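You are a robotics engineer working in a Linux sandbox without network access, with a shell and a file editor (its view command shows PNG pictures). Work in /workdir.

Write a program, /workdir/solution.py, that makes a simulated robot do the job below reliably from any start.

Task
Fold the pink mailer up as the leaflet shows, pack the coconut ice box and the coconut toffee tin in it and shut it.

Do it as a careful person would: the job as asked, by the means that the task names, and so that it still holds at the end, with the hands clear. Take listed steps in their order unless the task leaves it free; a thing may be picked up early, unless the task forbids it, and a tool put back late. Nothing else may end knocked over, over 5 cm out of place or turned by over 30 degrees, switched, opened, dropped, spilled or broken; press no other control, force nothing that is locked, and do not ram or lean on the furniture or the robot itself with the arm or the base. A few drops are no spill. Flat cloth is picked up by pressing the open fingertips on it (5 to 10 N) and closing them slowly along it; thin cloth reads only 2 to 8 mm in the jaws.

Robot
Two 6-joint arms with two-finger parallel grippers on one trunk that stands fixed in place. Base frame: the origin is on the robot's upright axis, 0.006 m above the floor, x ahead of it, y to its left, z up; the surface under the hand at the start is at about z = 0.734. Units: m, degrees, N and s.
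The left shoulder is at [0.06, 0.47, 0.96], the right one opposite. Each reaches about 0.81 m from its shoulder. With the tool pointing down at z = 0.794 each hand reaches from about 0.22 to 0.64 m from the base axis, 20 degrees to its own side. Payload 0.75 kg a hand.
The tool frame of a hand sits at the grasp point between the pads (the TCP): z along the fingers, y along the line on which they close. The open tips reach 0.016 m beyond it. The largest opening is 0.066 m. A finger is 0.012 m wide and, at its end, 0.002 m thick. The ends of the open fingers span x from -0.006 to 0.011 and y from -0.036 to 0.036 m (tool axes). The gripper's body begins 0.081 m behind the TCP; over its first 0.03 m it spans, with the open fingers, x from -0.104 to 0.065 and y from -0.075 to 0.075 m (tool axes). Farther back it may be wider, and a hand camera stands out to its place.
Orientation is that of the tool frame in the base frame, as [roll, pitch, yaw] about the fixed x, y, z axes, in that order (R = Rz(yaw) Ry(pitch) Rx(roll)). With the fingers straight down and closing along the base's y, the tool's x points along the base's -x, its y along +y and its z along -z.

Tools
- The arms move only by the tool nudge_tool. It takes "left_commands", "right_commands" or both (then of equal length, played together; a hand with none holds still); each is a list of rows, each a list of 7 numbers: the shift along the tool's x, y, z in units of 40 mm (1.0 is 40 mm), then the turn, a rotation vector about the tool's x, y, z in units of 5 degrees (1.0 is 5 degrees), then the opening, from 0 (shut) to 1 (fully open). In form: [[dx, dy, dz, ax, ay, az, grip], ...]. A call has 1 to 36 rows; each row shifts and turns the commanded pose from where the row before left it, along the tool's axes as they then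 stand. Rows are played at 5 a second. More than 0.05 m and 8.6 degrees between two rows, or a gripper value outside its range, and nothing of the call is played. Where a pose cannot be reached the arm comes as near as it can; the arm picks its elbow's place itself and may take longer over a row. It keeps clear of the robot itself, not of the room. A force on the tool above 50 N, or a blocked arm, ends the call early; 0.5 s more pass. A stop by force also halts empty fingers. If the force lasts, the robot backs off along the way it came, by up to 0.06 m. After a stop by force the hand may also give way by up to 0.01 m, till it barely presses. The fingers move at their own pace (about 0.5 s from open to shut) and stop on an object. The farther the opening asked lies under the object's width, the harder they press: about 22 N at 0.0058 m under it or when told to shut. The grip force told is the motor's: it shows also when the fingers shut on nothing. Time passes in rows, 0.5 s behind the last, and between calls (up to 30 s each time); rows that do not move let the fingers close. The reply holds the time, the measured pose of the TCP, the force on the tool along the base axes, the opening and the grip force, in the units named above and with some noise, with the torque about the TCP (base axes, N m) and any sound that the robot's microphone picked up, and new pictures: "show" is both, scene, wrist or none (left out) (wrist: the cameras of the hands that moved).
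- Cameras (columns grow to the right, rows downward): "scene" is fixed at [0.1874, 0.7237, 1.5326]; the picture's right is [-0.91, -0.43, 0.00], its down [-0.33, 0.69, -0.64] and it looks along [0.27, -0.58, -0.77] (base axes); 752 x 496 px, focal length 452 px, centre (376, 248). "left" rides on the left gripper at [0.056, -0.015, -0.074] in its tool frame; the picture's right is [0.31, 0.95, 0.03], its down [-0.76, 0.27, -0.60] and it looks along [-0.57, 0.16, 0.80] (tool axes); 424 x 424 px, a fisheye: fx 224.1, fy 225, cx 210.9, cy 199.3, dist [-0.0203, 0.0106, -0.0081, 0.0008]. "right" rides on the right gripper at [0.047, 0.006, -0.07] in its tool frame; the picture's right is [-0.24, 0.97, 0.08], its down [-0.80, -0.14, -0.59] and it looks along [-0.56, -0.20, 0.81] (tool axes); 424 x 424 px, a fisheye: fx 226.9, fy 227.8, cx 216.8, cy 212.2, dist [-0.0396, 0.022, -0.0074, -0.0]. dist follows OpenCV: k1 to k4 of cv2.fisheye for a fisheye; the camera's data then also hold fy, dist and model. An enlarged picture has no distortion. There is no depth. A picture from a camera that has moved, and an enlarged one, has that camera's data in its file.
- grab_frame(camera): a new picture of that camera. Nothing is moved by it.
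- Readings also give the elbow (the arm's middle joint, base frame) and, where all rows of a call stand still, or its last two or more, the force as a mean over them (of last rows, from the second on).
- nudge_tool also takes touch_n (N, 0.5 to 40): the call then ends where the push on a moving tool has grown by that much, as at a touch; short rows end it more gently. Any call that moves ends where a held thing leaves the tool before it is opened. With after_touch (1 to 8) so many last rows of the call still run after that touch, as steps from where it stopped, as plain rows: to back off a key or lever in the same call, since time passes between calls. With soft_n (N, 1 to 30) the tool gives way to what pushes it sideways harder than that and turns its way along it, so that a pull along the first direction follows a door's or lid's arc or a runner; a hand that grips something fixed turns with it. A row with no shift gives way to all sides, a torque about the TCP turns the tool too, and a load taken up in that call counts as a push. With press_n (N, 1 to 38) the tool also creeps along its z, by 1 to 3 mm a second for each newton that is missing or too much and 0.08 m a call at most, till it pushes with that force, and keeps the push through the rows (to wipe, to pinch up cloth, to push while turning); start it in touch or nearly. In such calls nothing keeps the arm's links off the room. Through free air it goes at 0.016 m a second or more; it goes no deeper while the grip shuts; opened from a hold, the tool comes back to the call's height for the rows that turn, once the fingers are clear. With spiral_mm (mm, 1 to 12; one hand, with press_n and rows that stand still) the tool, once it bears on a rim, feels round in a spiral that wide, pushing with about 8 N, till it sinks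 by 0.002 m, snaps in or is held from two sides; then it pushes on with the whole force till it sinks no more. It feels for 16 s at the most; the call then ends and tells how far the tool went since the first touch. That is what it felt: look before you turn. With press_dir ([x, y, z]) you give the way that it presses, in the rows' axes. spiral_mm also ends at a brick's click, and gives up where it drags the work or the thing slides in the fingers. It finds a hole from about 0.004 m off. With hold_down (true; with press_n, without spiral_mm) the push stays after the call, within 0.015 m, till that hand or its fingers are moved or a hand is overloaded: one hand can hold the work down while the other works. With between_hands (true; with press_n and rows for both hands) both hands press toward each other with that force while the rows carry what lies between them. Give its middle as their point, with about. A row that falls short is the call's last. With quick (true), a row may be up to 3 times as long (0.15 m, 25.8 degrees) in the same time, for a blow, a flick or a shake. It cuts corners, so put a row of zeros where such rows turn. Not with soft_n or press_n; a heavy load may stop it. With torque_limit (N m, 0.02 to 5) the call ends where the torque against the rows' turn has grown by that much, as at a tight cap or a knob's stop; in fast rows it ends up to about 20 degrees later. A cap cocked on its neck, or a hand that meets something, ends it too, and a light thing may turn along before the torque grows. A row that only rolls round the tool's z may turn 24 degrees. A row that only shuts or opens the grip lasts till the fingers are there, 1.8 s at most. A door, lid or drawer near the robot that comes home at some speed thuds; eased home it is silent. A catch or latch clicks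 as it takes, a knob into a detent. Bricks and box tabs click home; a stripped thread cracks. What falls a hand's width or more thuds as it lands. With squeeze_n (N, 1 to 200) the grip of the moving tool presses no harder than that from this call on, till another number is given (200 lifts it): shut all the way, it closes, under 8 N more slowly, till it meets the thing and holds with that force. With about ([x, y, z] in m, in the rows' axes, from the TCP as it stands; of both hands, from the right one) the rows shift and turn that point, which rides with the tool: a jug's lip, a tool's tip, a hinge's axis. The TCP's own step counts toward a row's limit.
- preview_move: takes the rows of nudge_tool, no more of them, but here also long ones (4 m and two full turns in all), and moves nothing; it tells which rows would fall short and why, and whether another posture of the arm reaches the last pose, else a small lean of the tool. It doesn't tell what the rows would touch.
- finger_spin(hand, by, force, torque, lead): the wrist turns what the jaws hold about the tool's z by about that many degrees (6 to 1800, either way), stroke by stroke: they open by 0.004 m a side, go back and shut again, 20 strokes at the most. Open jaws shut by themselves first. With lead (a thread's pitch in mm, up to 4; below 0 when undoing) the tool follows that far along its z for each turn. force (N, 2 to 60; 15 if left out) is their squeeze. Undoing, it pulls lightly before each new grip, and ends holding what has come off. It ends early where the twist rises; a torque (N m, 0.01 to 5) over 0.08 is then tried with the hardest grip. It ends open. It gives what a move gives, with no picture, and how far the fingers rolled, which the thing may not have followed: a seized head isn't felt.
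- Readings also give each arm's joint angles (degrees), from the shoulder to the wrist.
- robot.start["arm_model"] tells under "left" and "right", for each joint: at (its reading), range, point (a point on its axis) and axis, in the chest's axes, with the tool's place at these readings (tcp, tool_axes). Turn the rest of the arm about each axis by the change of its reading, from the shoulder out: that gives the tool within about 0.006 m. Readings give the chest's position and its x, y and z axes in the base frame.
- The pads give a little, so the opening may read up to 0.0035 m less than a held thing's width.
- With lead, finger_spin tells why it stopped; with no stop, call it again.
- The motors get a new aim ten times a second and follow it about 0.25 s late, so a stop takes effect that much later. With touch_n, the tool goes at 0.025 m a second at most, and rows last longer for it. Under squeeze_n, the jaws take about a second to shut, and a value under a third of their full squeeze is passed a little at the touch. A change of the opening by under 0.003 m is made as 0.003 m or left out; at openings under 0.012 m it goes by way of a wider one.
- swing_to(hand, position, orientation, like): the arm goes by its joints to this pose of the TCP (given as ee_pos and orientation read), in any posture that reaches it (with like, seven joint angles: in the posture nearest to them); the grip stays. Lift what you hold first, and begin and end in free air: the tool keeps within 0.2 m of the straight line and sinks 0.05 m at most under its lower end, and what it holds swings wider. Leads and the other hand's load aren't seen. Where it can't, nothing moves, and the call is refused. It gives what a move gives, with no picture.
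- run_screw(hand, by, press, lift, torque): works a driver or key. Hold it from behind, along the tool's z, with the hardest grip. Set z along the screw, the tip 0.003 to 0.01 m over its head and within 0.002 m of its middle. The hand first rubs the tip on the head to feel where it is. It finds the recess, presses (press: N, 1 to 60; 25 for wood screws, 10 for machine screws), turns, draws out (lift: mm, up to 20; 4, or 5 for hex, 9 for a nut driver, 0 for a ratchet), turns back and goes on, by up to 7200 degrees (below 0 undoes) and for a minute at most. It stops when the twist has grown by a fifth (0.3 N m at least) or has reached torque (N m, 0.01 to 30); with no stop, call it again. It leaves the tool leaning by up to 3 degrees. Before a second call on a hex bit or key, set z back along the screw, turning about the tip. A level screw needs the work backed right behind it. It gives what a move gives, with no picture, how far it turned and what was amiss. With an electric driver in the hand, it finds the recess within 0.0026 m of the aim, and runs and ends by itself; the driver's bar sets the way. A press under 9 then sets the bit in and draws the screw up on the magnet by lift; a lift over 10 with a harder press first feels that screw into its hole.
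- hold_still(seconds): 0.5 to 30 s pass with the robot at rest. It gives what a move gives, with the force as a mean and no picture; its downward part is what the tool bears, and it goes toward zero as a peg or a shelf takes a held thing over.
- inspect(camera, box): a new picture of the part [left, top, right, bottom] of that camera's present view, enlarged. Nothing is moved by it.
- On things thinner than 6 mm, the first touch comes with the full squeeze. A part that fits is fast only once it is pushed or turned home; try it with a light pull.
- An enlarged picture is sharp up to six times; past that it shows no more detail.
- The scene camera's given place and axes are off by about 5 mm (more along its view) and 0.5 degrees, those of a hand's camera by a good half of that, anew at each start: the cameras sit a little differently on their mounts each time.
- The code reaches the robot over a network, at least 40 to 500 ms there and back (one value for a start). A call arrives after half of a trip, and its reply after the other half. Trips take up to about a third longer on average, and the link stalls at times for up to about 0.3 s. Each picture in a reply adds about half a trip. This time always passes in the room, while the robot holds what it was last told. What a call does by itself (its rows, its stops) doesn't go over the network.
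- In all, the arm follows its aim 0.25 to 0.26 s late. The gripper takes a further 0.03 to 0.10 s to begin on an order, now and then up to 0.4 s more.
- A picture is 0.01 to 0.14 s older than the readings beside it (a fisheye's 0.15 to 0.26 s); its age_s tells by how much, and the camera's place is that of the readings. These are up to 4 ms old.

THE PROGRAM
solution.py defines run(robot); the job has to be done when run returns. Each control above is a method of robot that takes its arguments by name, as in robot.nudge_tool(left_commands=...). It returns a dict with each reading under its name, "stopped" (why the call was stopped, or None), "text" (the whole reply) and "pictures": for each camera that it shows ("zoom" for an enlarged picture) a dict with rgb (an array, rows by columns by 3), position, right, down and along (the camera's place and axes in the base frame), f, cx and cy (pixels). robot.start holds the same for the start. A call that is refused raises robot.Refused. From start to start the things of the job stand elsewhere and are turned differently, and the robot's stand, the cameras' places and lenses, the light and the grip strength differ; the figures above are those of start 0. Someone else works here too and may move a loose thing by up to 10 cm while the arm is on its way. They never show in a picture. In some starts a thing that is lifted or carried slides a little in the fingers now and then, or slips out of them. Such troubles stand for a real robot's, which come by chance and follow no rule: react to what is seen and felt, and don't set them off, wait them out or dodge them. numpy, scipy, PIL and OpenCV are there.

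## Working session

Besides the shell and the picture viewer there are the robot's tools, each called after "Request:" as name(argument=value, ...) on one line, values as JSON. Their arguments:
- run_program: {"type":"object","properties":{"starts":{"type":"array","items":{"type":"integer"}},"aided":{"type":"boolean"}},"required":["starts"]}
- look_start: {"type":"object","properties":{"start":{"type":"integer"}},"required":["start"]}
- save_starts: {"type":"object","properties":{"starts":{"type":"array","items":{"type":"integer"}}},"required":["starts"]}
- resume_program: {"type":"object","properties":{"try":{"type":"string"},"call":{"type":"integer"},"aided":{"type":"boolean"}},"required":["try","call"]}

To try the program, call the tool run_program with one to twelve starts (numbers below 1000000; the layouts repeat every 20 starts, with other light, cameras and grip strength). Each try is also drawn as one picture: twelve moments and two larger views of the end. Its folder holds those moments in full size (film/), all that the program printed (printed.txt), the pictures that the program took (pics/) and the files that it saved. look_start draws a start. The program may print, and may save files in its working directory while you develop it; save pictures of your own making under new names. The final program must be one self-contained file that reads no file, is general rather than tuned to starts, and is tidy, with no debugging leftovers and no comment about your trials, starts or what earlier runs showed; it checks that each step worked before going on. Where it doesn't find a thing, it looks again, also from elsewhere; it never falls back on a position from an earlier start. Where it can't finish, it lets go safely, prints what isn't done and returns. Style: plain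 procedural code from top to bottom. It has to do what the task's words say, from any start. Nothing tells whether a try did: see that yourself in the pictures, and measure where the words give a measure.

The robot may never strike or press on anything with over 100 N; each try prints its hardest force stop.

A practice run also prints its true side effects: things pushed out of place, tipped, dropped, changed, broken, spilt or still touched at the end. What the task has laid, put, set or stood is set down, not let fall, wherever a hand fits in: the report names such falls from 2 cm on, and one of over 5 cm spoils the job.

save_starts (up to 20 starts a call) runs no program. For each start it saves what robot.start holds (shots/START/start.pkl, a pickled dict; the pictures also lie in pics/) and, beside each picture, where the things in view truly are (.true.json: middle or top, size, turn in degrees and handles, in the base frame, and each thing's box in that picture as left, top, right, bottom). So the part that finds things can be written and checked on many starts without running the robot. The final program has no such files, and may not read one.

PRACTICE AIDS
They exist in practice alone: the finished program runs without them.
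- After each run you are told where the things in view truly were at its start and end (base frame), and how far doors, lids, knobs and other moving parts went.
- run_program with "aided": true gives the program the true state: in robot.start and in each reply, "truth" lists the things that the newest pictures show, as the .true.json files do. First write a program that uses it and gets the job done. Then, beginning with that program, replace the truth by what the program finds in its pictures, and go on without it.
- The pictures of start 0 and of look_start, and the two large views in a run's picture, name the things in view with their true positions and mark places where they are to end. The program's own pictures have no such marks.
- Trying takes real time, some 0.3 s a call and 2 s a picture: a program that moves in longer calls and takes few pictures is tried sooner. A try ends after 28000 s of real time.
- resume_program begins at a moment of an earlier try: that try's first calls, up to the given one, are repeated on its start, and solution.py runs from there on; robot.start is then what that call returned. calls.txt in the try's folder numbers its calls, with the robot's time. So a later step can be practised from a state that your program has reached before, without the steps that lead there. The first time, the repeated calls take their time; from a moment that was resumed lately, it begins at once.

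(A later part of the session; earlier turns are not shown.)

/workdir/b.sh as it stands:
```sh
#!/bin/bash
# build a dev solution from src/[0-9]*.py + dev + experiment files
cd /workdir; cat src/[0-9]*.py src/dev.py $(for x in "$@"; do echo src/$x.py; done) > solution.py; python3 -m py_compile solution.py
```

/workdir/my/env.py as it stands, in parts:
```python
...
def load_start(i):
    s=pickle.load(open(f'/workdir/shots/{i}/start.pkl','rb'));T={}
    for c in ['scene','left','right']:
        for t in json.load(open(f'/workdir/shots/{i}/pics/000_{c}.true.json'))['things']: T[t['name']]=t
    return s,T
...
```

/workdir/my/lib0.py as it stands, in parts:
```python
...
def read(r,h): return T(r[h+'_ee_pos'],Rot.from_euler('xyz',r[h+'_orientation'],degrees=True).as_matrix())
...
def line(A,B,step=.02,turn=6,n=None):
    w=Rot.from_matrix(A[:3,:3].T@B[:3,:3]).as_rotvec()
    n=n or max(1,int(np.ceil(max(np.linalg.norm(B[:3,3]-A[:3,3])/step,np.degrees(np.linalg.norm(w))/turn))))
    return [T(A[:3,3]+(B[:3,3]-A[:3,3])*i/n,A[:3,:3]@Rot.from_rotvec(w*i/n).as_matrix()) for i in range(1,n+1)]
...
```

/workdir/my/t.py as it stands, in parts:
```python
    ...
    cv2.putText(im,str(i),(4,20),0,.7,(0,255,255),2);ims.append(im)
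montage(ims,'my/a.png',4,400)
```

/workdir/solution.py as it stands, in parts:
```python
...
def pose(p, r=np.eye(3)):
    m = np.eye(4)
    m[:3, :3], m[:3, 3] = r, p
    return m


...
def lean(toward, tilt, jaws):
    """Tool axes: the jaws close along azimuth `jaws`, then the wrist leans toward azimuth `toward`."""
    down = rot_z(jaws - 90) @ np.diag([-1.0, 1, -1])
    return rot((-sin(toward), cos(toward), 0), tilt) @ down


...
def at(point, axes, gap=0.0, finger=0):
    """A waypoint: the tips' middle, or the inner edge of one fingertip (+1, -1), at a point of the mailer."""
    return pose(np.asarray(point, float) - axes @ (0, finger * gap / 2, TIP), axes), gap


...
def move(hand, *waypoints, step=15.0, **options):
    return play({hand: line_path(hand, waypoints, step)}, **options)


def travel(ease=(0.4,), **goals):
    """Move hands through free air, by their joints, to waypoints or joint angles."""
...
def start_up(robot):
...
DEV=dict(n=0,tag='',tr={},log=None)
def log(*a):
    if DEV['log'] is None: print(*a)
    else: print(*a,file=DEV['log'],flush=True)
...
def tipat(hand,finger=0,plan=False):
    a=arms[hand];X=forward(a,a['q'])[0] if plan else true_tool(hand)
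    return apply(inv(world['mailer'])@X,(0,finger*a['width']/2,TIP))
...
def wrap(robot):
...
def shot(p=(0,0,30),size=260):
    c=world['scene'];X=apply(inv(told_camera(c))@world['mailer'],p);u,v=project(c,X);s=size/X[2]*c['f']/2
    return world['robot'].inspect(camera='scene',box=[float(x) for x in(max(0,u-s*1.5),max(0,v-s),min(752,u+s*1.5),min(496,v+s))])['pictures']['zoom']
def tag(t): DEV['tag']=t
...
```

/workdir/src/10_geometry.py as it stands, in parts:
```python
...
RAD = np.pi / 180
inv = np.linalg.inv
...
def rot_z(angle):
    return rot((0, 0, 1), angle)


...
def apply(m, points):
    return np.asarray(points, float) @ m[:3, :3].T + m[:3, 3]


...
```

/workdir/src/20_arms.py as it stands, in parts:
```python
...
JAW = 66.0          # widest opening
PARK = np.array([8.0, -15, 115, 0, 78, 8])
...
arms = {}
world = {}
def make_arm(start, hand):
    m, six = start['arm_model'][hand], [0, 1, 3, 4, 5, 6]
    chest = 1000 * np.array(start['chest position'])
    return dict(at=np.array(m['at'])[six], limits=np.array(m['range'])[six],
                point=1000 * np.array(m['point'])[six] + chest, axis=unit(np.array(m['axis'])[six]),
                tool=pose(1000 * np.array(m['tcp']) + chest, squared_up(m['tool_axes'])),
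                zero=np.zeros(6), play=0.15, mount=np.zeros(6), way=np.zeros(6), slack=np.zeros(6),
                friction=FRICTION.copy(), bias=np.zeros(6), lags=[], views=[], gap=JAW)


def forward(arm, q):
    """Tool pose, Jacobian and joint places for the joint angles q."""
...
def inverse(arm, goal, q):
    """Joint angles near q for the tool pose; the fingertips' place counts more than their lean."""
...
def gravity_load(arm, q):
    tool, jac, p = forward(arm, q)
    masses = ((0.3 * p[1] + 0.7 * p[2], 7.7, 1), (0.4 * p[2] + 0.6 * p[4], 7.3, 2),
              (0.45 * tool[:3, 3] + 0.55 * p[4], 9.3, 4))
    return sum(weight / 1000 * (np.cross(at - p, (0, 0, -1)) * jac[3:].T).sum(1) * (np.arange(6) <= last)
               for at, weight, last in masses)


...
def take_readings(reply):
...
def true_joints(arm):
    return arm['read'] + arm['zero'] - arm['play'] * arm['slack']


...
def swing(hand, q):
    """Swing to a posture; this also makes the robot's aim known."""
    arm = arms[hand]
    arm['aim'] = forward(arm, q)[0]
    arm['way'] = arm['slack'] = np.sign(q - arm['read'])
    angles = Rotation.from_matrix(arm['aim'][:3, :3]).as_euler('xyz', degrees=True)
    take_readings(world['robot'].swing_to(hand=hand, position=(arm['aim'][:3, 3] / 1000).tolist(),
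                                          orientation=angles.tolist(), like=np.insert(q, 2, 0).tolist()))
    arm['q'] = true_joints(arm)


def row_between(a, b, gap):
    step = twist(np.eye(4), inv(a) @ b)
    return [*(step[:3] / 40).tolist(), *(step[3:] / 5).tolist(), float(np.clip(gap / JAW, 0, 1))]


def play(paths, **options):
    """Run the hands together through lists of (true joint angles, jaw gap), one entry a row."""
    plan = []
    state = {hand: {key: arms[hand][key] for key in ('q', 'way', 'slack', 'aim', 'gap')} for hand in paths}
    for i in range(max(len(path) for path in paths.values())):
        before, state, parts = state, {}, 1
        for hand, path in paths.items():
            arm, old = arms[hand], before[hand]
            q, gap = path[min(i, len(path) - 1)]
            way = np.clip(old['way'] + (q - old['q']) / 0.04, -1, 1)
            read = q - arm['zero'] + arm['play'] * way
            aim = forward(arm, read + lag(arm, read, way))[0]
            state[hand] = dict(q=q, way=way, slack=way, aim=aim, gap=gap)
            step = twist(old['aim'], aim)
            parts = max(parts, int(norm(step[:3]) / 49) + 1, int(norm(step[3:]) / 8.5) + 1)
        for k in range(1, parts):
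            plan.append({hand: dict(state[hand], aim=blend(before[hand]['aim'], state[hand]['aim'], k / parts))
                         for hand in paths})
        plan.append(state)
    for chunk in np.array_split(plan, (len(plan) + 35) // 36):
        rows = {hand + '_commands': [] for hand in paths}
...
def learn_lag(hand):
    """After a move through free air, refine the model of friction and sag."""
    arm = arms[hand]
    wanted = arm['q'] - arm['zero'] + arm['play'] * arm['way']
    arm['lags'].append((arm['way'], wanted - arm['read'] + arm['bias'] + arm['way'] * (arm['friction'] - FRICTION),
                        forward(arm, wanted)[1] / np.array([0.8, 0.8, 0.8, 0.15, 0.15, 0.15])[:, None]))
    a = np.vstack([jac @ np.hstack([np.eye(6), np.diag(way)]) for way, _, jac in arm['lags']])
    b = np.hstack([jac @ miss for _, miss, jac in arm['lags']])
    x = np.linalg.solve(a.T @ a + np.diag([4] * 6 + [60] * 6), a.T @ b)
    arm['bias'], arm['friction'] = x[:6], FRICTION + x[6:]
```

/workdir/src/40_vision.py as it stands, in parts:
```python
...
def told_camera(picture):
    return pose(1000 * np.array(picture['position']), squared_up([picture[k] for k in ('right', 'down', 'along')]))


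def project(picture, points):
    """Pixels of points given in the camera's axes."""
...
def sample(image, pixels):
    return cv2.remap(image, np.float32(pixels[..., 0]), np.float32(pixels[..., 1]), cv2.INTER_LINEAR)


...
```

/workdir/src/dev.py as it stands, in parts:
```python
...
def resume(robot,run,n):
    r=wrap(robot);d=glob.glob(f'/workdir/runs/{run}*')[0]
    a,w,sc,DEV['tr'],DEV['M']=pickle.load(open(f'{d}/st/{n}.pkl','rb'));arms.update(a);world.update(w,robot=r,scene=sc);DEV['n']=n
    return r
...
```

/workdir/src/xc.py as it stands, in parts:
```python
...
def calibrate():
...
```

```bash
cd /workdir && cat src/40_vision.py src/50_moves.py src/dev.py src/xc.py src/x2.py my/env.py
```

```text
# ---------------------------------------------------------------- pictures

def told_camera(picture):
    return pose(1000 * np.array(picture['position']), squared_up([picture[k] for k in ('right', 'down', 'along')]))


def project(picture, points):
    """Pixels of points given in the camera's axes."""
    centre = [picture['cx'], picture['cy']]
    if 'dist' not in picture:
        return points[..., :2] / np.maximum(points[..., 2:], 1) * picture['f'] + centre
    r = norm(points[..., :2], axis=-1, keepdims=True) + 1e-9
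    angle = np.arctan2(r, points[..., 2:])
    bent = angle * np.polyval([*picture['dist'][::-1], 1], np.minimum(angle, 1.3) ** 2)
    return points[..., :2] / r * bent * [picture['f'], picture['fy']] + centre


def pinkness(picture):
    if 'pink' not in picture:
        f = cv2.GaussianBlur(picture['rgb'].astype(np.float32), (0, 0), 0.8) + 8
        picture['pink'] = np.log(f[..., 0] ** 0.6 * f[..., 2] / f[..., 1] ** 1.6)
        picture['bright'] = f.max(2) - 8
    return picture['pink'], picture['bright']


def sample(image, pixels):
    return cv2.remap(image, np.float32(pixels[..., 0]), np.float32(pixels[..., 1]), cv2.INTER_LINEAR)


def pink_edges(picture, pixels, normals, reach):
    """Along each normal, where pink ends: the distances, and which of them were found."""
    pink, bright = pinkness(picture)
    steps = np.arange(-reach - 3, reach + 3.01, 0.5)
    lines = pixels[:, None] + steps[None, :, None] * normals[:, None]
    kernel = np.r_[-6:7] * np.exp(-np.r_[-6:7] ** 2 / 12)
    drop = -cv2.filter2D(sample(pink, lines), -1, kernel[None] / kernel[7:].sum())[:, 6:-6]
    lit = cv2.erode(sample(bright, lines), np.ones((1, 13)))[:, 6:-6] > 0.4 * np.percentile(bright, 75)
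    i, best = np.arange(len(pixels)), np.argmax(drop * lit, 1)
    k = np.clip(best, 1, drop.shape[1] - 2)
    before, peak, after = drop[i, k - 1], drop[i, k], drop[i, k + 1]
    found = (peak > 0.08) & lit[i, k] & (k == best) & (peak >= before) & (peak >= after)
    return steps[6:-6][k] + 0.25 * (before - after) / np.minimum(before + after - 2 * peak, -1e-6), found


def fit_flat_blank(picture, seen):
    """Refine the flat blank's pose in the camera's axes; also the fit's normal matrix and inlier count."""
    for reach in (30, 20, 12, 8, 5, 4):
        pixels = project(picture, apply(seen, RIM_POINT))
        normals = unit(project(picture, apply(seen, RIM_POINT + RIM_ALONG)) - pixels)[:, ::-1] * (1, -1)
        distance, found = pink_edges(picture, pixels, normals, reach)
        if found.sum() < 30:
            return seen, np.eye(6), 0
        edges, normals = (pixels + distance[:, None] * normals)[found], normals[found]
        points = apply(seen, RIM_POINT[found])
        fit = least_squares(lambda x: ((project(picture, apply(offset(x), points)) - edges) * normals).sum(1),
                            np.zeros(6), loss='cauchy', f_scale=max(reach / 6, 0.5), x_scale='jac', max_nfev=20)
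        seen = offset(fit.x) @ seen
    return seen, fit.jac.T @ fit.jac, int((np.abs(fit.fun) < 1).sum())


def hand_picture(hand):
    """A picture from a hand's camera, with that camera's true pose."""
    arm = arms[hand]
    picture = world['robot'].grab_frame(camera=hand)['pictures'][hand]
    picture['pose'] = true_tool(hand) @ arm['camera'] @ offset(arm['mount'])
    return picture


# ---------------------------------------------------------------- calibration

def solve_calibration():
    """Joint zeros, play and camera mounts that make all views agree on where the blank lay."""
    places = sorted({view['place'] for arm in arms.values() for view in arm['views']})
    spread = np.array([1.2, 0.7, 0.8, 2.5, 1.5, 1.5, 2.5, 2.5, 4, 0.25, 0.25, 0.25, 0.06])
    usual = np.r_[np.zeros(12), 0.17]

    def misfit(x):
        out = []
        for k, arm in enumerate(arms.values()):
            y = x[13 * k:13 * k + 13]
            out.append((y - usual) / spread)
            for view in arm['views']:
                blank = level_pose(x[26 + 4 * places.index(view['place']):])
                camera = forward(arm, view['read'] + y[:6] - y[12] * view['slack'])[0] @ arm['camera'] @ offset(y[6:12])
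                out.append(view['weight'] @ twist(np.eye(4), inv(camera) @ blank @ inv(view['seen'])))
        out.append((x[28::4] - x[28]) / 0.05)
        return np.hstack(out)

    x = np.hstack([np.r_[arm['zero'], arm['mount'], arm['play']] for arm in arms.values()]
                  + [np.r_[world['places'][k][:3, 3], heading(world['places'][k])] for k in places])
    fit = least_squares(misfit, x, loss='soft_l1', f_scale=2.5, x_scale='jac', max_nfev=12)
    for k, arm in enumerate(arms.values()):
        y = fit.x[13 * k:13 * k + 13]
        arm['q'] = arm['q'] + y[:6] - arm['zero'] - (y[12] - arm['play']) * arm['way']
        arm.update(zero=y[:6], mount=y[6:12], play=y[12])
    for k, place in enumerate(places):
        world['places'][place] = level_pose(fit.x[26 + 4 * k:])
    world['mailer'] = world['places'][-1]
    return fit


def calibration_view(hand):
    """Add the present view of the flat blank to the calibration; False if it shows too little."""
    arm = arms[hand]
    picture = hand_picture(hand)
    seen, normal_matrix, count = fit_flat_blank(picture, inv(picture['pose']) @ world['mailer'])
    if count < 100:
        return False
    doubt = inv(normal_matrix) * 0.6 ** 2 + np.diag([0.4, 0.4, 0.4, 0.08, 0.08, 0.08]) ** 2
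    arm['views'].append(dict(read=arm['read'], slack=arm['slack'], seen=seen, place=len(world['places']) - 1,
                             weight=np.linalg.cholesky(inv(doubt)).T))
    return True


# ---------------------------------------------------------------- moves in the mailer's frame

def at(point, axes, gap=0.0, finger=0):
    """A waypoint: the tips' middle, or the inner edge of one fingertip (+1, -1), at a point of the mailer."""
    return pose(np.asarray(point, float) - axes @ (0, finger * gap / 2, TIP), axes), gap


def posture(hand, waypoint, near=None):
    """Joint angles for a waypoint, with the wrist bent the usual way."""
    arm, goal = arms[hand], world['mailer'] @ waypoint[0]
    seeds = [np.array([45.0, 30, 95, roll, 50, spin]) for roll in (0, 80, -80) for spin in (0, 110, -110)]
    found = [inverse(arm, goal, seed) for seed in (seeds if near is None else [near])]
    return min(found, key=lambda f: norm(f[1]) + 0.002 * abs(f[0][3]) + 0.5 * (f[0][4] < 0))


def line_path(hand, waypoints, step, turn=6.0, start=None):
    """Rows along straight lines of the fingertips through the waypoints."""
    arm, reach = arms[hand], pose((0, 0, TIP))
    q, gap = start or (arm['q'], arm['gap'])
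    here, rows = forward(arm, q)[0] @ reach, []
    for tool, end_gap in waypoints:
        there = world['mailer'] @ tool @ reach
        move = twist(here, there)
        n = int(max(norm(move[:3]) / step, norm(move[3:]) / turn, abs(end_gap - gap) / 22) - 1e-3) + 1
        for k in range(1, n + 1):
            new = inverse(arm, blend(here, there, k / n) @ inv(reach), q)[0]
            parts = int(np.abs(new - q).max() / 11) + 1
            rows += [(q + (new - q) * j / parts, gap + (end_gap - gap) * k / n) for j in range(1, parts + 1)]
            q = new
        here, gap = there, end_gap
    return rows


def move(hand, *waypoints, step=15.0, **options):
    return play({hand: line_path(hand, waypoints, step)}, **options)


def travel(ease=(0.4,), **goals):
    """Move hands through free air, by their joints, to waypoints or joint angles."""
    paths = {}
    for hand, goal in goals.items():
        arm = arms[hand]
        q, gap = (posture(hand, goal)[0], goal[1]) if isinstance(goal, tuple) else (goal, arm['gap'])
        paths[hand] = joint_path(arm, arm['q'], q, gap, ease)
    done = play(paths)
    if done:
        for hand in goals:
            learn_lag(hand)
    return done


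def start_up(robot):
    world.update(robot=robot, folds={})
    for hand in HANDS:
        arms[hand] = make_arm(robot.start, hand)
        arms[hand]['camera'] = inv(read_pose(robot.start, hand)) @ told_camera(robot.start['pictures'][hand])
    world['scene'] = robot.start['pictures']['scene']
    take_readings(robot.start)
    for hand in HANDS:
        swing(hand, PARK)


# ======== dev only
import pickle, time, copy, glob, types, traceback, os
np.set_printoptions(precision=1,suppress=True,linewidth=220)
DEV=dict(n=0,tag='',tr={},log=None)
def log(*a):
    if DEV['log'] is None: print(*a)
    else: print(*a,file=DEV['log'],flush=True)
NAMES={'front wall':'front','back wall':'back','tuck flap':'tuck','lid':'lid'}
for _s in SIDES: NAMES.update({_s+' outer wall':_s+' outer',_s+' inner wall':_s+' inner',_s+' wall top':_s+' top',_s+' lid wing':_s+' wing',_s+' front ear':_s+' front ear',_s+' back ear':_s+' back ear'})
def short(n): return n if ' ' not in n else ''.join(w[0] for w in n.split()).upper()
def fmt(f): return ' '.join(f'{short(k)}={f[k]:.0f}' for k in PANELS if k in f and abs(f[k])>.4)
def note_truth(r):
    if 'truth' not in r: return
    t={x['name'].replace('pink mailer ',''):x for x in r['truth']};DEV['things']=t
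    f={NAMES[k]:v['now'] for k,v in t.items() if k in NAMES};DEV['tr'].update(f);m=t.get('pink mailer')
    if m: DEV['M']=pose(1000*np.array(m['centre'])-[0,0,1.5],rot_z(m['yaw']+90))
    s=f"{m and (m['centre'],m['yaw']+90,m['tilt'])} {fmt(f)}"
    if s!=DEV.get('last'): log('      T',DEV['n'],s)
    DEV['last']=s
def tipat(hand,finger=0,plan=False):
    a=arms[hand];X=forward(a,a['q'])[0] if plan else true_tool(hand)
    return apply(inv(world['mailer'])@X,(0,finger*a['width']/2,TIP))
def snap():
    if DEV['log']: pickle.dump((arms,{a:b for a,b in world.items() if a not in('robot','scene')},{a:b for a,b in world.get('scene',{}).items() if np.size(b)<20},DEV['tr'],DEV.get('M')),open(f"st/{DEV['n']}.pkl",'wb'))
def wrap(robot):
    DEV['log']=open('log.txt','w');os.makedirs('st',exist_ok=True)
    def mk(name):
        def f(**k):
            if name not in('nudge_tool','swing_to'): snap()
            r=getattr(robot,name)(**k);DEV['n']+=1
            if name in('grab_frame','inspect'):
                note_truth(r)
            return r
        return f
    return types.SimpleNamespace(start=robot.start,Refused=robot.Refused,**{n:mk(n) for n in('nudge_tool','swing_to','grab_frame','inspect','hold_still','preview_move')})
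def resume(robot,run,n):
    r=wrap(robot);d=glob.glob(f'/workdir/runs/{run}*')[0]
    a,w,sc,DEV['tr'],DEV['M']=pickle.load(open(f'{d}/st/{n}.pkl','rb'));arms.update(a);world.update(w,robot=r,scene=sc);DEV['n']=n
    return r
_play=play
def play(paths,**o):
    snap();ok=_play(paths,**o);r=world['reply']
    extra=[l for l in r['text'].split('\n') if not l.startswith(('left_','right_','clock','chest','left joints','right joints','stops so far'))]
    if DEV.get('quiet') and ok and not extra: return ok
    for h in paths:
        if 'mailer' in world: log(DEV['n'],f"{r['clock']:.0f}s",DEV['tag'],h[0],tipat(h,plan=True),'err',tipat(h)-tipat(h,plan=True),'F',(world['mailer'][:3,:3].T@r[h+'_contact_force']).round().astype(int),f"w{arms[h]['width']:.1f}",arms[h]['read'].round().astype(int),str(extra)[:230] if extra else '')
    return ok
def shot(p=(0,0,30),size=260):
    c=world['scene'];X=apply(inv(told_camera(c))@world['mailer'],p);u,v=project(c,X);s=size/X[2]*c['f']/2
    return world['robot'].inspect(camera='scene',box=[float(x) for x in(max(0,u-s*1.5),max(0,v-s),min(752,u+s*1.5),min(496,v+s))])['pictures']['zoom']
def tag(t): DEV['tag']=t
CAL={'left':[((20,40,120),(90,10,90)),((60,20,70),(170,35,60)),((0,70,60),(20,35,130)),((40,0,70),(-80,30,20)),((0,-20,130),(120,25,-10)),((30,60,60),(-140,25,150)),((20,20,60),(100,30,90))]}
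CAL['right']=[((u,-v,z),(-a,t,180-j)) for (u,v,z),(a,t,j) in CAL['left']]
def calibrate():
    DEV['quiet']=1
    for h in HANDS:
        for p,o in CAL[h]:
            travel((.7,.4,.2,.1,.05),**{h:at(p,lean(*o),JAW)});calibration_view(h)
        travel(**{h:PARK})
    DEV['quiet']=0;fit=solve_calibration()
    for a in arms.values(): log(np.round(a['zero'],2).tolist(),a['mount'],a['play'],a['bias'].round(2).tolist(),a['friction'].round(2).tolist())
    log(world['mailer'][:3,3],heading(world['mailer']),fit.fun.std())
def on(panel,p,**f): return apply(panel_poses({k.replace('_',' '):v for k,v in f.items()})[panel],p)
def run(robot):
    robot=resume(robot,'009',46);DEV['quiet']=1
    u=82
    E=lambda a,r,z=0: at(on('left back ear',(u,80+r,z),left_back_ear=a),lean(90,np.interp(a,(0,90,150),(45,25,0)),90),0,1)
    def arc(a,b): move('left',*[E(x,47) for x in np.linspace(a,b,6)],step=12);shot((80,100,20))
    arc(90,35)
    for hold in (0,0,10,30,60):
        log('hold',hold);arc(35,90)
        for k in range(0,hold,30): robot.hold_still(seconds=min(30,hold))
        arc(90,35)
    robot.hold_still(seconds=30);log('waited');shot((80,100,20))
    for top,hold in ((150,0),(150,10),(172,0),(178,0)):
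        log(top,hold);arc(35,90);arc(90,top)
        if hold: robot.hold_still(seconds=hold)
        arc(top,90);arc(90,35)
    robot.hold_still(seconds=30);log('waited');shot((80,100,20))
import glob,sys,json
for _f in sorted(glob.glob('/workdir/src/[0-9]*.py'))+['/workdir/src/dev.py']: exec(compile(open(_f).read(),_f,'exec'))
sys.path.insert(0,'/workdir/my');from mm import montage
def load_start(i):
    s=pickle.load(open(f'/workdir/shots/{i}/start.pkl','rb'));T={}
    for c in ['scene','left','right']:
        for t in json.load(open(f'/workdir/shots/{i}/pics/000_{c}.true.json'))['things']: T[t['name']]=t
    return s,T
def load_pic(f):
    p=json.load(open(f[:-4]+'.json'));p['rgb']=cv2.imread(f)[:,:,::-1].copy();return p
```

View /workdir/start0/pics/000_scene.png

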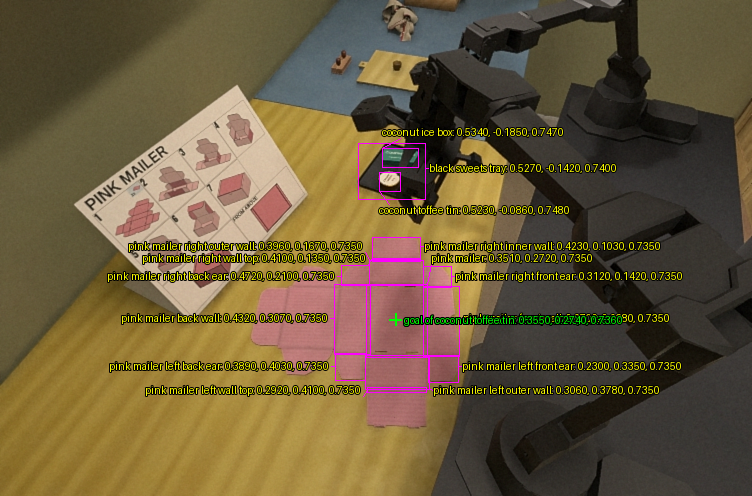

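```bash
cd /workdir && cat > my/top.py <<'E'
exec(open('/workdir/my/env.py').read())
ims=[]
for i in range(20):
    s,T=load_start(i);c=s['pictures']['scene'];z=T['pink mailer']['centre'][2]*1000
    xs=np.arange(800,100,-2.5);ys=np.arange(550,-550,-2.8)
    P=np.stack([*np.meshgrid(xs,ys,indexing='ij'),np.full((len(xs),len(ys)),z)],-1)
    im=sample(c['rgb'],project(c,apply(inv(told_camera(c)),P)))[:,:,::-1].copy()
    im=np.clip(im*1.25,0,255).astype(np.uint8)
    px=lambda x,y:(int((550-y)/2.8),int((800-x)/2.5))
    for x in (200,400,600): cv2.line(im,px(x,550),px(x,-550),(255,255,255),1)
    for y in (-200,0,200): cv2.line(im,px(100,y),px(800,y),(255,255,255),1)
    t=T.get('black sweets tray')
    if t:
        if i==0: print(t)
        R=rot_z(t['yaw'])[:2,:2];q=np.array([[1,1],[1,-1],[-1,-1],[-1,1]])*np.array(t['size'][:2])*500@R.T+1000*np.array(t['centre'][:2])
        cv2.polylines(im,[np.array([px(*p) for p in q])],True,(0,255,0),1)
    cv2.putText(im,str(i),(5,20),0,.7,(0,255,255),2);ims.append(im)
cv2.imwrite('my/a.png',np.vstack([np.hstack(ims[k:k+4]) for k in range(0,20,4)]))
E
python3 my/top.py
```

```text
{'name': 'black sweets tray', 'centre': [0.527, -0.142, 0.74], 'size': [0.145, 0.192, 0.012], 'yaw': 179.0, 'tilt': 0, 'foot_top_z': [0.733, 0.746], 'box': [164, 170, 263, 251]}
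```

View /workdir/my/a.png

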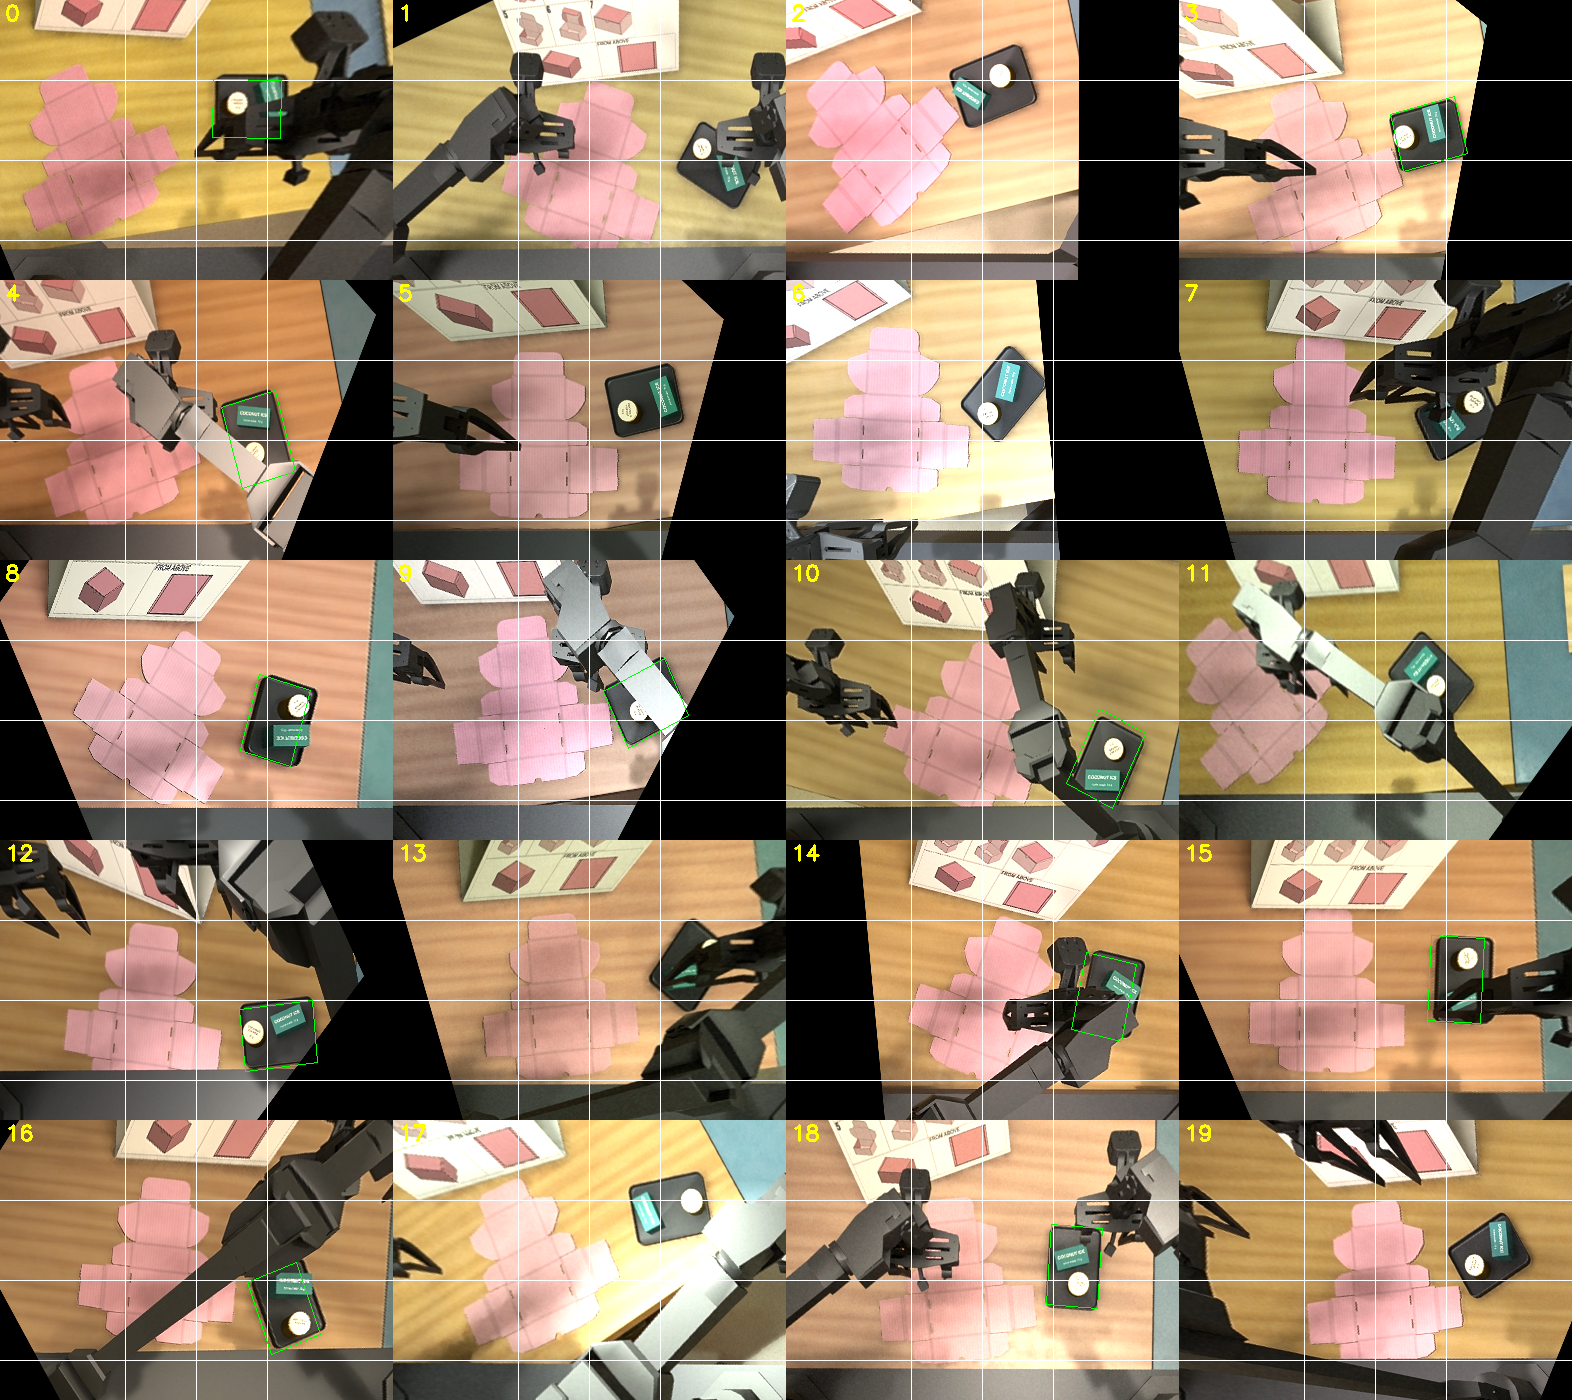

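```bash
cd /workdir && cat > my/k.py <<'E'
exec(open('/workdir/my/env.py').read())
np.set_printoptions(precision=3)
X=[];Y=[];G=[]
for f in glob.glob('runs/00[6-9]*/st/*.pkl')+glob.glob('runs/010*/st/*.pkl'):
    a,w,*_=pickle.load(open(f,'rb'));r=w['reply']
    if r.get('stopped'): continue
    for h,arm in a.items():
        if 'aim' not in arm: continue
        qa,miss=inverse(arm,arm['aim'],arm['read']);J=forward(arm,arm['read'])[1].copy();J[:3]/=RAD*1000
        if abs(arm['read'][4])<15: continue
        X.append(qa-arm['read']);Y.append(-J.T@np.r_[r[h+'_contact_force'],r[h+'_wrist_torque']]);G.append(gravity_load(arm,arm['read']))
X,Y,G=map(np.array,(X,Y,G));print(len(X))
for j in range(6):
    A=np.c_[Y[:,j],G[:,j],np.ones(len(X))]
    f=least_squares(lambda p:A@p-X[:,j],np.zeros(3),loss='cauchy',f_scale=.05)
    print(j,f.x,'K',1/f.x[0]/RAD,np.median(abs(f.fun)),X[:,j].std())
print(arm['limits'].T,arm['at']);print(forward(arm,np.zeros(6))[2],forward(arm,np.zeros(6))[0],forward(arm,np.zeros(6))[1][3:].T)
arm=a['left'];print(forward(arm,np.zeros(6))[2],forward(arm,np.zeros(6))[0],forward(arm,np.zeros(6))[1][3:].T,forward(arm,PARK)[0][:3,3])
print(r['text'][-900:]);print([k for k in r])
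E
python3 my/k.py
```

```text
655
0 [ 0.075  0.063 -0.029] K 766.0585510614119 0.07486500770671115 12.153272992765391
1 [ 0.076  0.246 -1.747] K 750.7254650074032 0.09877335798223186 7.924330162977561
2 [ 0.225 -0.153  0.013] K 254.8480187796623 0.13227287751843475 12.388601961278448
3 [-0.592 -2.275  0.035] K -96.7360281198409 0.3643752711791074 17.143260978294233
4 [ 0.303 -0.279 -0.179] K 189.38669138528243 0.13451944427632034 16.265907627213505
5 [-0.53   0.008  0.012] K -108.07879317294686 0.6193745817065163 14.97327346711944
[[-175. -104.    2. -175. -105. -175.]
 [ 175.   70.  178.  175.  126.  175.]] [32.16  8.9  89.98 -0.04 81.9  32.03]
[[  60.    -469.9    911.9  ]
 [  60.    -469.9    959.9  ]
 [ 119.537 -469.919 1259.923]
 [ 119.56  -469.91  1459.951]
 [ 119.627 -469.879 1559.931]
 [ 119.559 -469.903 1664.64 ]] [[   1.      -0.001   -0.001  119.495]
 [   0.001    1.       0.    -469.957]
 [   0.001   -0.       1.    1759.648]
 [   0.       0.       0.       1.   ]] [[ 0.  0.  1.]
 [ 0.  1.  0.]
 [ 0.  1. -0.]
 [ 0.  0.  1.]
 [-0.  1. -0.]
 [ 0.  0.  1.]]
[[  60.     470.1    911.8  ]
 [  60.     470.1    959.9  ]
 [ 119.47   470.106 1259.915]
 [ 119.454  470.118 1460.009]
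 [ 119.452  470.105 1559.915]
 [ 119.352  470.135 1664.722]] [[   1.       0.001   -0.001  119.263]
 [  -0.001    1.       0.     470.161]
 [   0.001   -0.       1.    1759.729]
 [   0.       0.       0.       1.   ]] [[ 0.  0. -1.]
 [ 0.  1.  0.]
 [ 0.  1.  0.]
 [ 0. -0. -1.]
 [ 0.  1. -0.]
 [ 0. -0. -1.]] [ 339.656  430.843 1013.322]
clock: 308.4
left_ee_pos: [0.3906, 0.1527, 0.7942]
left_orientation: [-156.3, 0.0, -174.5]
left_contact_force: [3.9, -3.5, -3.2]
left_wrist_torque: [0.02, 0.11, -0.08]
left_gripper_width: 0.0
left_gripper_force: 25.6
left_joint angles: [36.3, 28.4, 0.0, 108.4, 34.8, 31.7, 13.7]
left_elbow: [0.217, 0.3551, 1.1958]
right_ee_pos: [0.3342, -0.0021, 0.7487]
right_orientation: [143.8, 5.9, -177.9]
right_contact_force: [-4.7, -5.6, 13.7]
right_wrist_torque: [0.07, 0.25, 0.08]
right_gripper_width: 0.0
right_gripper_force: 25.8
right_joint angles: [53.1, 42.5, 0.0, 98.2, 69.7, 19.2, -14.3]
right_elbow: [0.2081, -0.273, 1.1409]
left joints allow a turn about the tool's z of: [190.0, -160.0]
chest position: [-0.0001, 0.0001, 0.9599]
chest axes: [[1.0, 0.0, 0.0002], [0.0, 1.0, 0.0001], [-0.0002, -0.0001, 1.0]]
['stopped', 'text', 'clock', 'left_ee_pos', 'left_orientation', 'left_contact_force', 'left_wrist_torque', 'left_gripper_width', 'left_gripper_force', 'left_joint angles', 'left_elbow', 'right_ee_pos', 'right_orientation', 'right_contact_force', 'right_wrist_torque', 'right_gripper_width', 'right_gripper_force', 'right_joint angles', 'right_elbow', "left joints allow a turn about the tool's z of", 'chest position', 'chest axes', 'truth', 'pictures']
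```

```bash
cd /workdir && python3 - <<'E'
import re
p='src/20_arms.py';s=open(p).read()
s=s.replace("zero=np.zeros(6), play=0.15, mount=np.zeros(6), way=np.zeros(6), slack=np.zeros(6),","zero=np.zeros(6), mount=np.zeros(6), way=np.zeros(6),")
s=s.replace("arm['read'] + arm['zero'] - arm['play'] * arm['slack']","arm['read'] + arm['zero']")
s=s.replace("arm['way'] = arm['slack'] = ","arm['way'] = ").replace("'way', 'slack', 'aim'","'way', 'aim'")
s=s.replace("read = q - arm['zero'] + arm['play'] * way","read = q - arm['zero']").replace("way=way, slack=way,","way=way,")
s=s.replace("arm['q'] - arm['zero'] + arm['play'] * arm['way']","arm['q'] - arm['zero']")
open(p,'w').write(s)
p='src/40_vision.py';s=open(p).read()
s=s.replace("Joint zeros, play and","Joint zeros and").replace(", 0.25, 0.06])",", 0.25])").replace("    usual = np.r_[np.zeros(12), 0.17]\n","").replace("(y - usual) / spread","y / spread")
s=s.replace("13 * k:13 * k + 13","12 * k:12 * k + 12").replace("26 + 4","24 + 4").replace(" - y[12] * view['slack']","").replace("x[28::4] - x[28]","x[26::4] - x[26]")
s=s.replace(", arm['play']] for","] for").replace(" - (y[12] - arm['play']) * arm['way']","").replace(", play=y[12]","").replace(" slack=arm['slack'],","")
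open(p,'w').write(s)
p='src/xc.py';s=open(p).read();s=s.replace("a['play'],","");s+='''
def begin(robot):
    robot=wrap(robot);start_up(robot);robot.grab_frame(camera='scene')
    if 'M' not in DEV:
        for b in ([200,100,600,366],[0,100,400,366],[352,100,752,366],[200,230,600,496]):
            if 'M' not in DEV: robot.inspect(camera='scene',box=b)
    world['mailer']=DEV['M'];world['places']=[DEV['M']];calibrate();world['M0']=world['mailer']@inv(DEV['M']);return robot
def sync():
    shot();world['mailer']=world['M0']@DEV['M']
''';open(p,'w').write(s)
E
cat > src/x3.py <<'E'
def run(robot):
    robot=begin(robot);D=[]
    for h,s in (('right',-1),('left',1)):
        ax=lean(90*s,30,180)
        travel(**{h:at((0,40*s,40),ax,JAW)});move(h,at((0,40*s,-6 if s<0 else -3),ax,JAW),step=5)
        for d in ((0,0,0),(0,0,1),(0,0,1),(0,0,-1),(1,0,0),(1,0,0),(-2,0,0),(-2,0,0),(2,0,0),(0,1,0),(0,1,0),(0,-2,0),(0,-2,0),(0,2,0)):
            new=pose(np.array(d)*2.)@arms[h]['aim'];row=row_between(arms[h]['aim'],new,JAW);arms[h]['aim']=new
            r=robot.nudge_tool(**{h+'_commands':[row]+[[0]*6+[1.]]*4});take_readings(r);D.append((h,copy.deepcopy(arms[h]),r[h+'_contact_force'],r[h+'_wrist_torque']))
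            log(d,r[h+'_contact_force'],tipat(h))
        if s<0: move(h,at((0,40*s,60),ax,JAW));travel(right=PARK);sync()
    pickle.dump(D,open('D.pkl','wb'))
    move('left',at((0,40,30),ax,JAW));sync();tag('drag');ax=lean(0,0,90)
    move('left',at((20,0,30),ax,JAW));move('left',at((20,0,-4),ax,JAW),step=5)
    move('left',at((35,-25,-4),lean(0,0,85),JAW),step=5);move('left',at((35,-25,60),lean(0,0,85),JAW));travel(left=PARK);sync()
E
./b.sh xc x3; grep -n "play'\|slack" solution.py
```

```text
(no output)
```

Request:
run_program(starts=[18], aided=true)

```text
start 18: the program ran to its end; ended at 156 s after 76 calls; force stops 0; side effects: none; picture: runs/011_start18/film.png
truly, at the start (base frame, m): pink mailer middle [0.323, 0.063, 0.733], turned -85.0 degrees; coconut ice box middle [0.456, -0.249, 0.745], turned -77.0 degrees; pink mailer inside top [0.327, 0.063, 0.734], turned -85.0 degrees; coconut toffee tin middle [0.392, -0.268, 0.745], turned -129.0 degrees; black sweets tray middle [0.434, -0.258, 0.737], turned -94.0 degrees; pink mailer back wall middle [0.411, 0.071, 0.733], turned to -0.0 degrees (shut 90.0, open 0.0); pink mailer left outer wall middle [0.312, 0.177, 0.733], turned to -0.0 degrees (shut 90.0, open 0.0); pink mailer left back ear middle [0.399, 0.175, 0.733], turned to 0.0 degrees (shut 90.0, open 0.0); pink mailer front wall middle [0.236, 0.054, 0.733], turned to 0.0 degrees (shut 90.0, open 0.0); pink mailer left wall top middle [0.309, 0.212, 0.733], turned to 0.0 degrees (shut 90.0, open 0.0); pink mailer left front ear middle [0.227, 0.159, 0.733], turned to -0.0 degrees (shut 90.0, open 0.0); pink mailer left inner wall middle [0.306, 0.246, 0.733], turned to 0.0 degrees (shut 90.0, open 0.0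); pink mailer right inner wall middle [0.34, -0.121, 0.733], turned to 0.0 degrees (shut 90.0, open 0.0); pink mailer right outer wall middle [0.334, -0.052, 0.733], turned to -0.0 degrees (shut 90.0, open 0.0); pink mailer right back ear middle [0.419, -0.034, 0.733], turned to 0.0 degrees (shut 90.0, open 0.0); pink mailer lid middle [0.497, 0.079, 0.733], turned to -0.0 degrees (shut 90.0, open 0.0)
truly, at the end (base frame, m): pink mailer middle [0.323, 0.062, 0.733], turned -85.0 degrees; coconut ice box middle [0.456, -0.249, 0.745], turned -77.0 degrees; pink mailer inside top [0.327, 0.063, 0.734], turned -85.0 degrees; coconut toffee tin middle [0.392, -0.268, 0.745], turned -129.0 degrees; pink mailer left inner wall middle [0.306, 0.246, 0.733], turned to 0.0 degrees (shut 90.0, open 0.0); black sweets tray middle [0.434, -0.258, 0.737], turned -94.0 degrees; pink mailer left wall top middle [0.309, 0.212, 0.733], turned to 0.0 degrees (shut 90.0, open 0.0); pink mailer left outer wall middle [0.312, 0.177, 0.733], turned to 0.0 degrees (shut 90.0, open 0.0); pink mailer left back ear middle [0.399, 0.175, 0.733], turned to 0.0 degrees (shut 90.0, open 0.0); pink mailer left front ear middle [0.227, 0.159, 0.733], turned to 0.0 degrees (shut 90.0, open 0.0); pink mailer left lid wing middle [0.488, 0.174, 0.733], turned to 0.0 degrees (shut 90.0, open 0.0); pink mailer right inner wall middle [0.341, -0.121, 0.733], turned to -0.0 degrees (shut 90.0, open 0.0); pink mailer right wall top middle [0.337, -0.087, 0.733], turned to -0.0 degrees (shut 90.0, open 0.0)
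truly, parts that move: pink mailer back wall turns from 90 (shut) to 0 (open) degrees: -0 at the start, -0 to -0 on the way, -0 at the end; pink mailer left outer wall turns from 90 (shut) to 0 (open) degrees: -0 at the start, -0 to -0 on the way, 0 at the end; pink mailer left back ear turns from 90 (shut) to 0 (open) degrees: 0 at the start, 0 to 0 on the way, 0 at the end; pink mailer front wall turns from 90 (shut) to 0 (open) degrees: 0 at the start, 0 to 0 on the way, 0 at the end; pink mailer left wall top turns from 90 (shut) to 0 (open) degrees: 0 at the start, 0 to 0 on the way, 0 at the end; pink mailer left front ear turns from 90 (shut) to 0 (open) degrees: -0 at the start, -0 to -0 on the way, 0 at the end; pink mailer left inner wall turns from 90 (shut) to 0 (open) degrees: 0 at the start, 0 to 0 on the way, 0 at the end; pink mailer right inner wall turns from 90 (shut) to 0 (open) degrees: 0 at the start, 0 to 0 on the way, -0 at the end
```

```bash
cd /workdir && ./L
```

```text
/workdir/runs/011_start18
      T 3 ([0.323, 0.063, 0.733], 5.0, 0) 
[-1.38, 0.27, 0.31, 2.63, -0.18, -3.92] [-0.8  0.2  1.6 -0.3 -0.1  0.6] [-0.02, -0.01, 0.1, 0.05, -0.1, -0.05] [0.13, 0.57, 0.32, 0.23, 0.25, 0.13]
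[0.45, 0.21, -0.42, -1.31, 0.14, 0.52] [ 1.2 -0.7 -3.5 -0.2 -0.2 -0. ] [-0.02, -0.02, 0.03, -0.0, 0.22, -0.14] [0.12, 0.68, 0.38, 0.16, 0.31, 0.15]
[323.9  61.5 730.1] 5.139265849459305 1.0547337936850776
34 79s  r [  0. -40.  40.] err [-1.5 -1.3  1.7] F [-3 -5  1] w66.1 [ 54  40  89  39  33 -70] 
35 82s  r [  0. -40.  -6.] err [ 2.4  5.3 14.5] F [ -6 -10  19] w66.1 [ 54  45  88  45  29 -77] 
(0, 0, 0) [-5.4, -12.4, 19.1] [  2.5 -34.6   8.4]
(0, 0, 1) [-6.1, -10.6, 17.2] [  2.5 -34.6   8.4]
(0, 0, 1) [-5.6, -7.7, 17.7] [  2.5 -34.6   8.4]
(0, 0, -1) [-5.3, -8.0, 17.5] [  2.6 -34.6   8.4]
(1, 0, 0) [-6.8, -10.8, 15.4] [  3.6 -33.3   8.5]
(1, 0, 0) [-7.8, -10.3, 16.1] [  3.9 -32.2   8.5]
(-2, 0, 0) [-1.5, -4.7, 14.1] [  4.  -32.3   8.5]
(-2, 0, 0) [2.0, -3.1, 16.7] [  4.3 -32.1   8.5]
(2, 0, 0) [-4.1, -6.5, 17.4] [  4.3 -32.1   8.5]
(0, 1, 0) [-6.8, -10.3, 15.5] [  4.3 -31.9   8.5]
(0, 1, 0) [-5.7, -11.1, 14.9] [  4.7 -31.2   8.5]
(0, -2, 0) [1.5, -1.5, 11.5] [  4.7 -31.    8.6]
(0, -2, 0) [4.7, 7.8, 11.2] [  4.7 -31.5   8.6]
(0, 2, 0) [-2.5, -1.4, 12.4] [  4.7 -31.6   8.6]
50 107s  r [ -0. -40.  60.] err [-0.4  1.1  0.3] F [ 0  0 -4] w66.1 [ 54  38  89  36  35 -68] 
51 111s  r [ -27.8 -491.6  267.3] err [2.  0.9 1.9] F [5 0 1] w66.1 [  8 -15 115   1  78   7] 
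53 115s  l [ 0. 40. 40.] err [0.8 2.2 1.8] F [0 1 2] w66.1 [ 47  26 118  56  22  92] 
54 118s  l [ 0. 40. -3.] err [ 0.7 -4.   7. ] F [-4 10 17] w66.1 [ 48  33 117  74  19  74] 
(0, 0, 0) [-3.8, 8.7, 16.3] [ 0.7 36.   3.9]
(0, 0, 1) [-3.6, 6.1, 15.2] [ 0.7 36.   3.9]
(0, 0, 1) [-2.5, 4.7, 13.8] [ 0.8 36.2  3.8]
(0, 0, -1) [-2.2, 3.5, 13.5] [ 0.8 36.1  3.8]
(1, 0, 0) [-6.0, 5.1, 12.6] [ 0.8 36.   3.9]
(1, 0, 0) [-6.7, 4.3, 10.4] [ 1.4 35.4  4. ]
(-2, 0, 0) [0.2, 2.0, 6.5] [ 1.8 34.1  4.3]
(-2, 0, 0) [2.0, 3.3, 12.7] [ 2.  34.5  4. ]
(2, 0, 0) [0.0, 2.9, 13.8] [ 1.9 34.7  3.9]
(0, 1, 0) [-0.8, 0.4, 12.9] [ 1.9 34.6  3.9]
(0, 1, 0) [0.1, -1.2, 11.1] [ 2.  34.5  4. ]
(0, -2, 0) [-1.5, 2.3, 11.8] [ 1.9 34.6  3.9]
(0, -2, 0) [-4.6, 8.9, 12.6] [ 1.9 34.2  4.1]
(0, 2, 0) [-2.3, 3.5, 12.2] [ 2.  34.2  4.1]
69 142s  l [-0. 40. 30.] err [-1.9  0.  -0.7] F [ 2 -4 -4] w66.1 [ 48  28 118  61  20  87] 
71 147s drag l [20.  0. 30.] err [-0.5  1.  -0.2] F [-3  5  0] w66.1 [56 42 81 -2 56 64] 
72 149s drag l [20. -0. -4.] err [ 0.  -1.3  6.9] F [-5  9 14] w66.1 [57 45 81 -3 53 64] 
73 151s drag l [ 35. -25.  -4.] err [-0.4 -0.6  6.9] F [-5  9 10] w66.1 [57 50 71 -3 58 60] 
74 152s drag l [ 35. -25.  60.] err [-0.5  1.3 -1.2] F [ 0  0 -3] w66.1 [56 44 70 -3 65 59] 
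75 156s drag l [ 49.3 366.3 267.3] err [ 2.5  1.  -1.5] F [4 0 0] w66.1 [  9 -15 114  -3  78  12] 
      T 76 ([0.323, 0.062, 0.733], 5.0, 0) 
```

```bash
cd /workdir && cat > src/x3.py <<'E'
def run(robot):
    robot=resume(robot,'011',75);h='left';ax=lean(0,0,90)
    tag('free');travel(left=at((0,270,20),ax));move(h,at((0,270,1),ax),step=5);move(h,at((0,250,1),ax),step=4);move(h,at((0,225,1),ax),step=4)
    tag('push');move(h,at((0,212,0),ax),step=3);move(h,at((0,200,0),ax),step=3);move(h,at((0,215,30),ax));sync()
    tag('drag')
    for z,g in ((0,0),(-5,0),(-12,JAW)):
        move(h,at((0,20,30),ax,g));move(h,at((0,20,z),ax,g),step=4);move(h,at((20,20,z),ax,g),step=2);move(h,at((20,20,30),ax,g));sync()
    tag('spatula');S=lambda v,z,t=55:at((0,v,z),lean(90,t,90),JAW,1)
    travel(left=S(225,30));move(h,S(222,0),step=5);move(h,S(211,0),step=3);move(h,S(207,8),S(202,16),step=2);shot((0,100,0))
    move(h,S(170,25),step=4);shot((0,100,0));move(h,S(130,35),step=4);shot((0,100,0));move(h,S(100,50,40),step=4);shot((0,100,0));move(h,S(250,50));shot((0,100,0))
E
./b.sh xc x3
```

```text
(no output)
```

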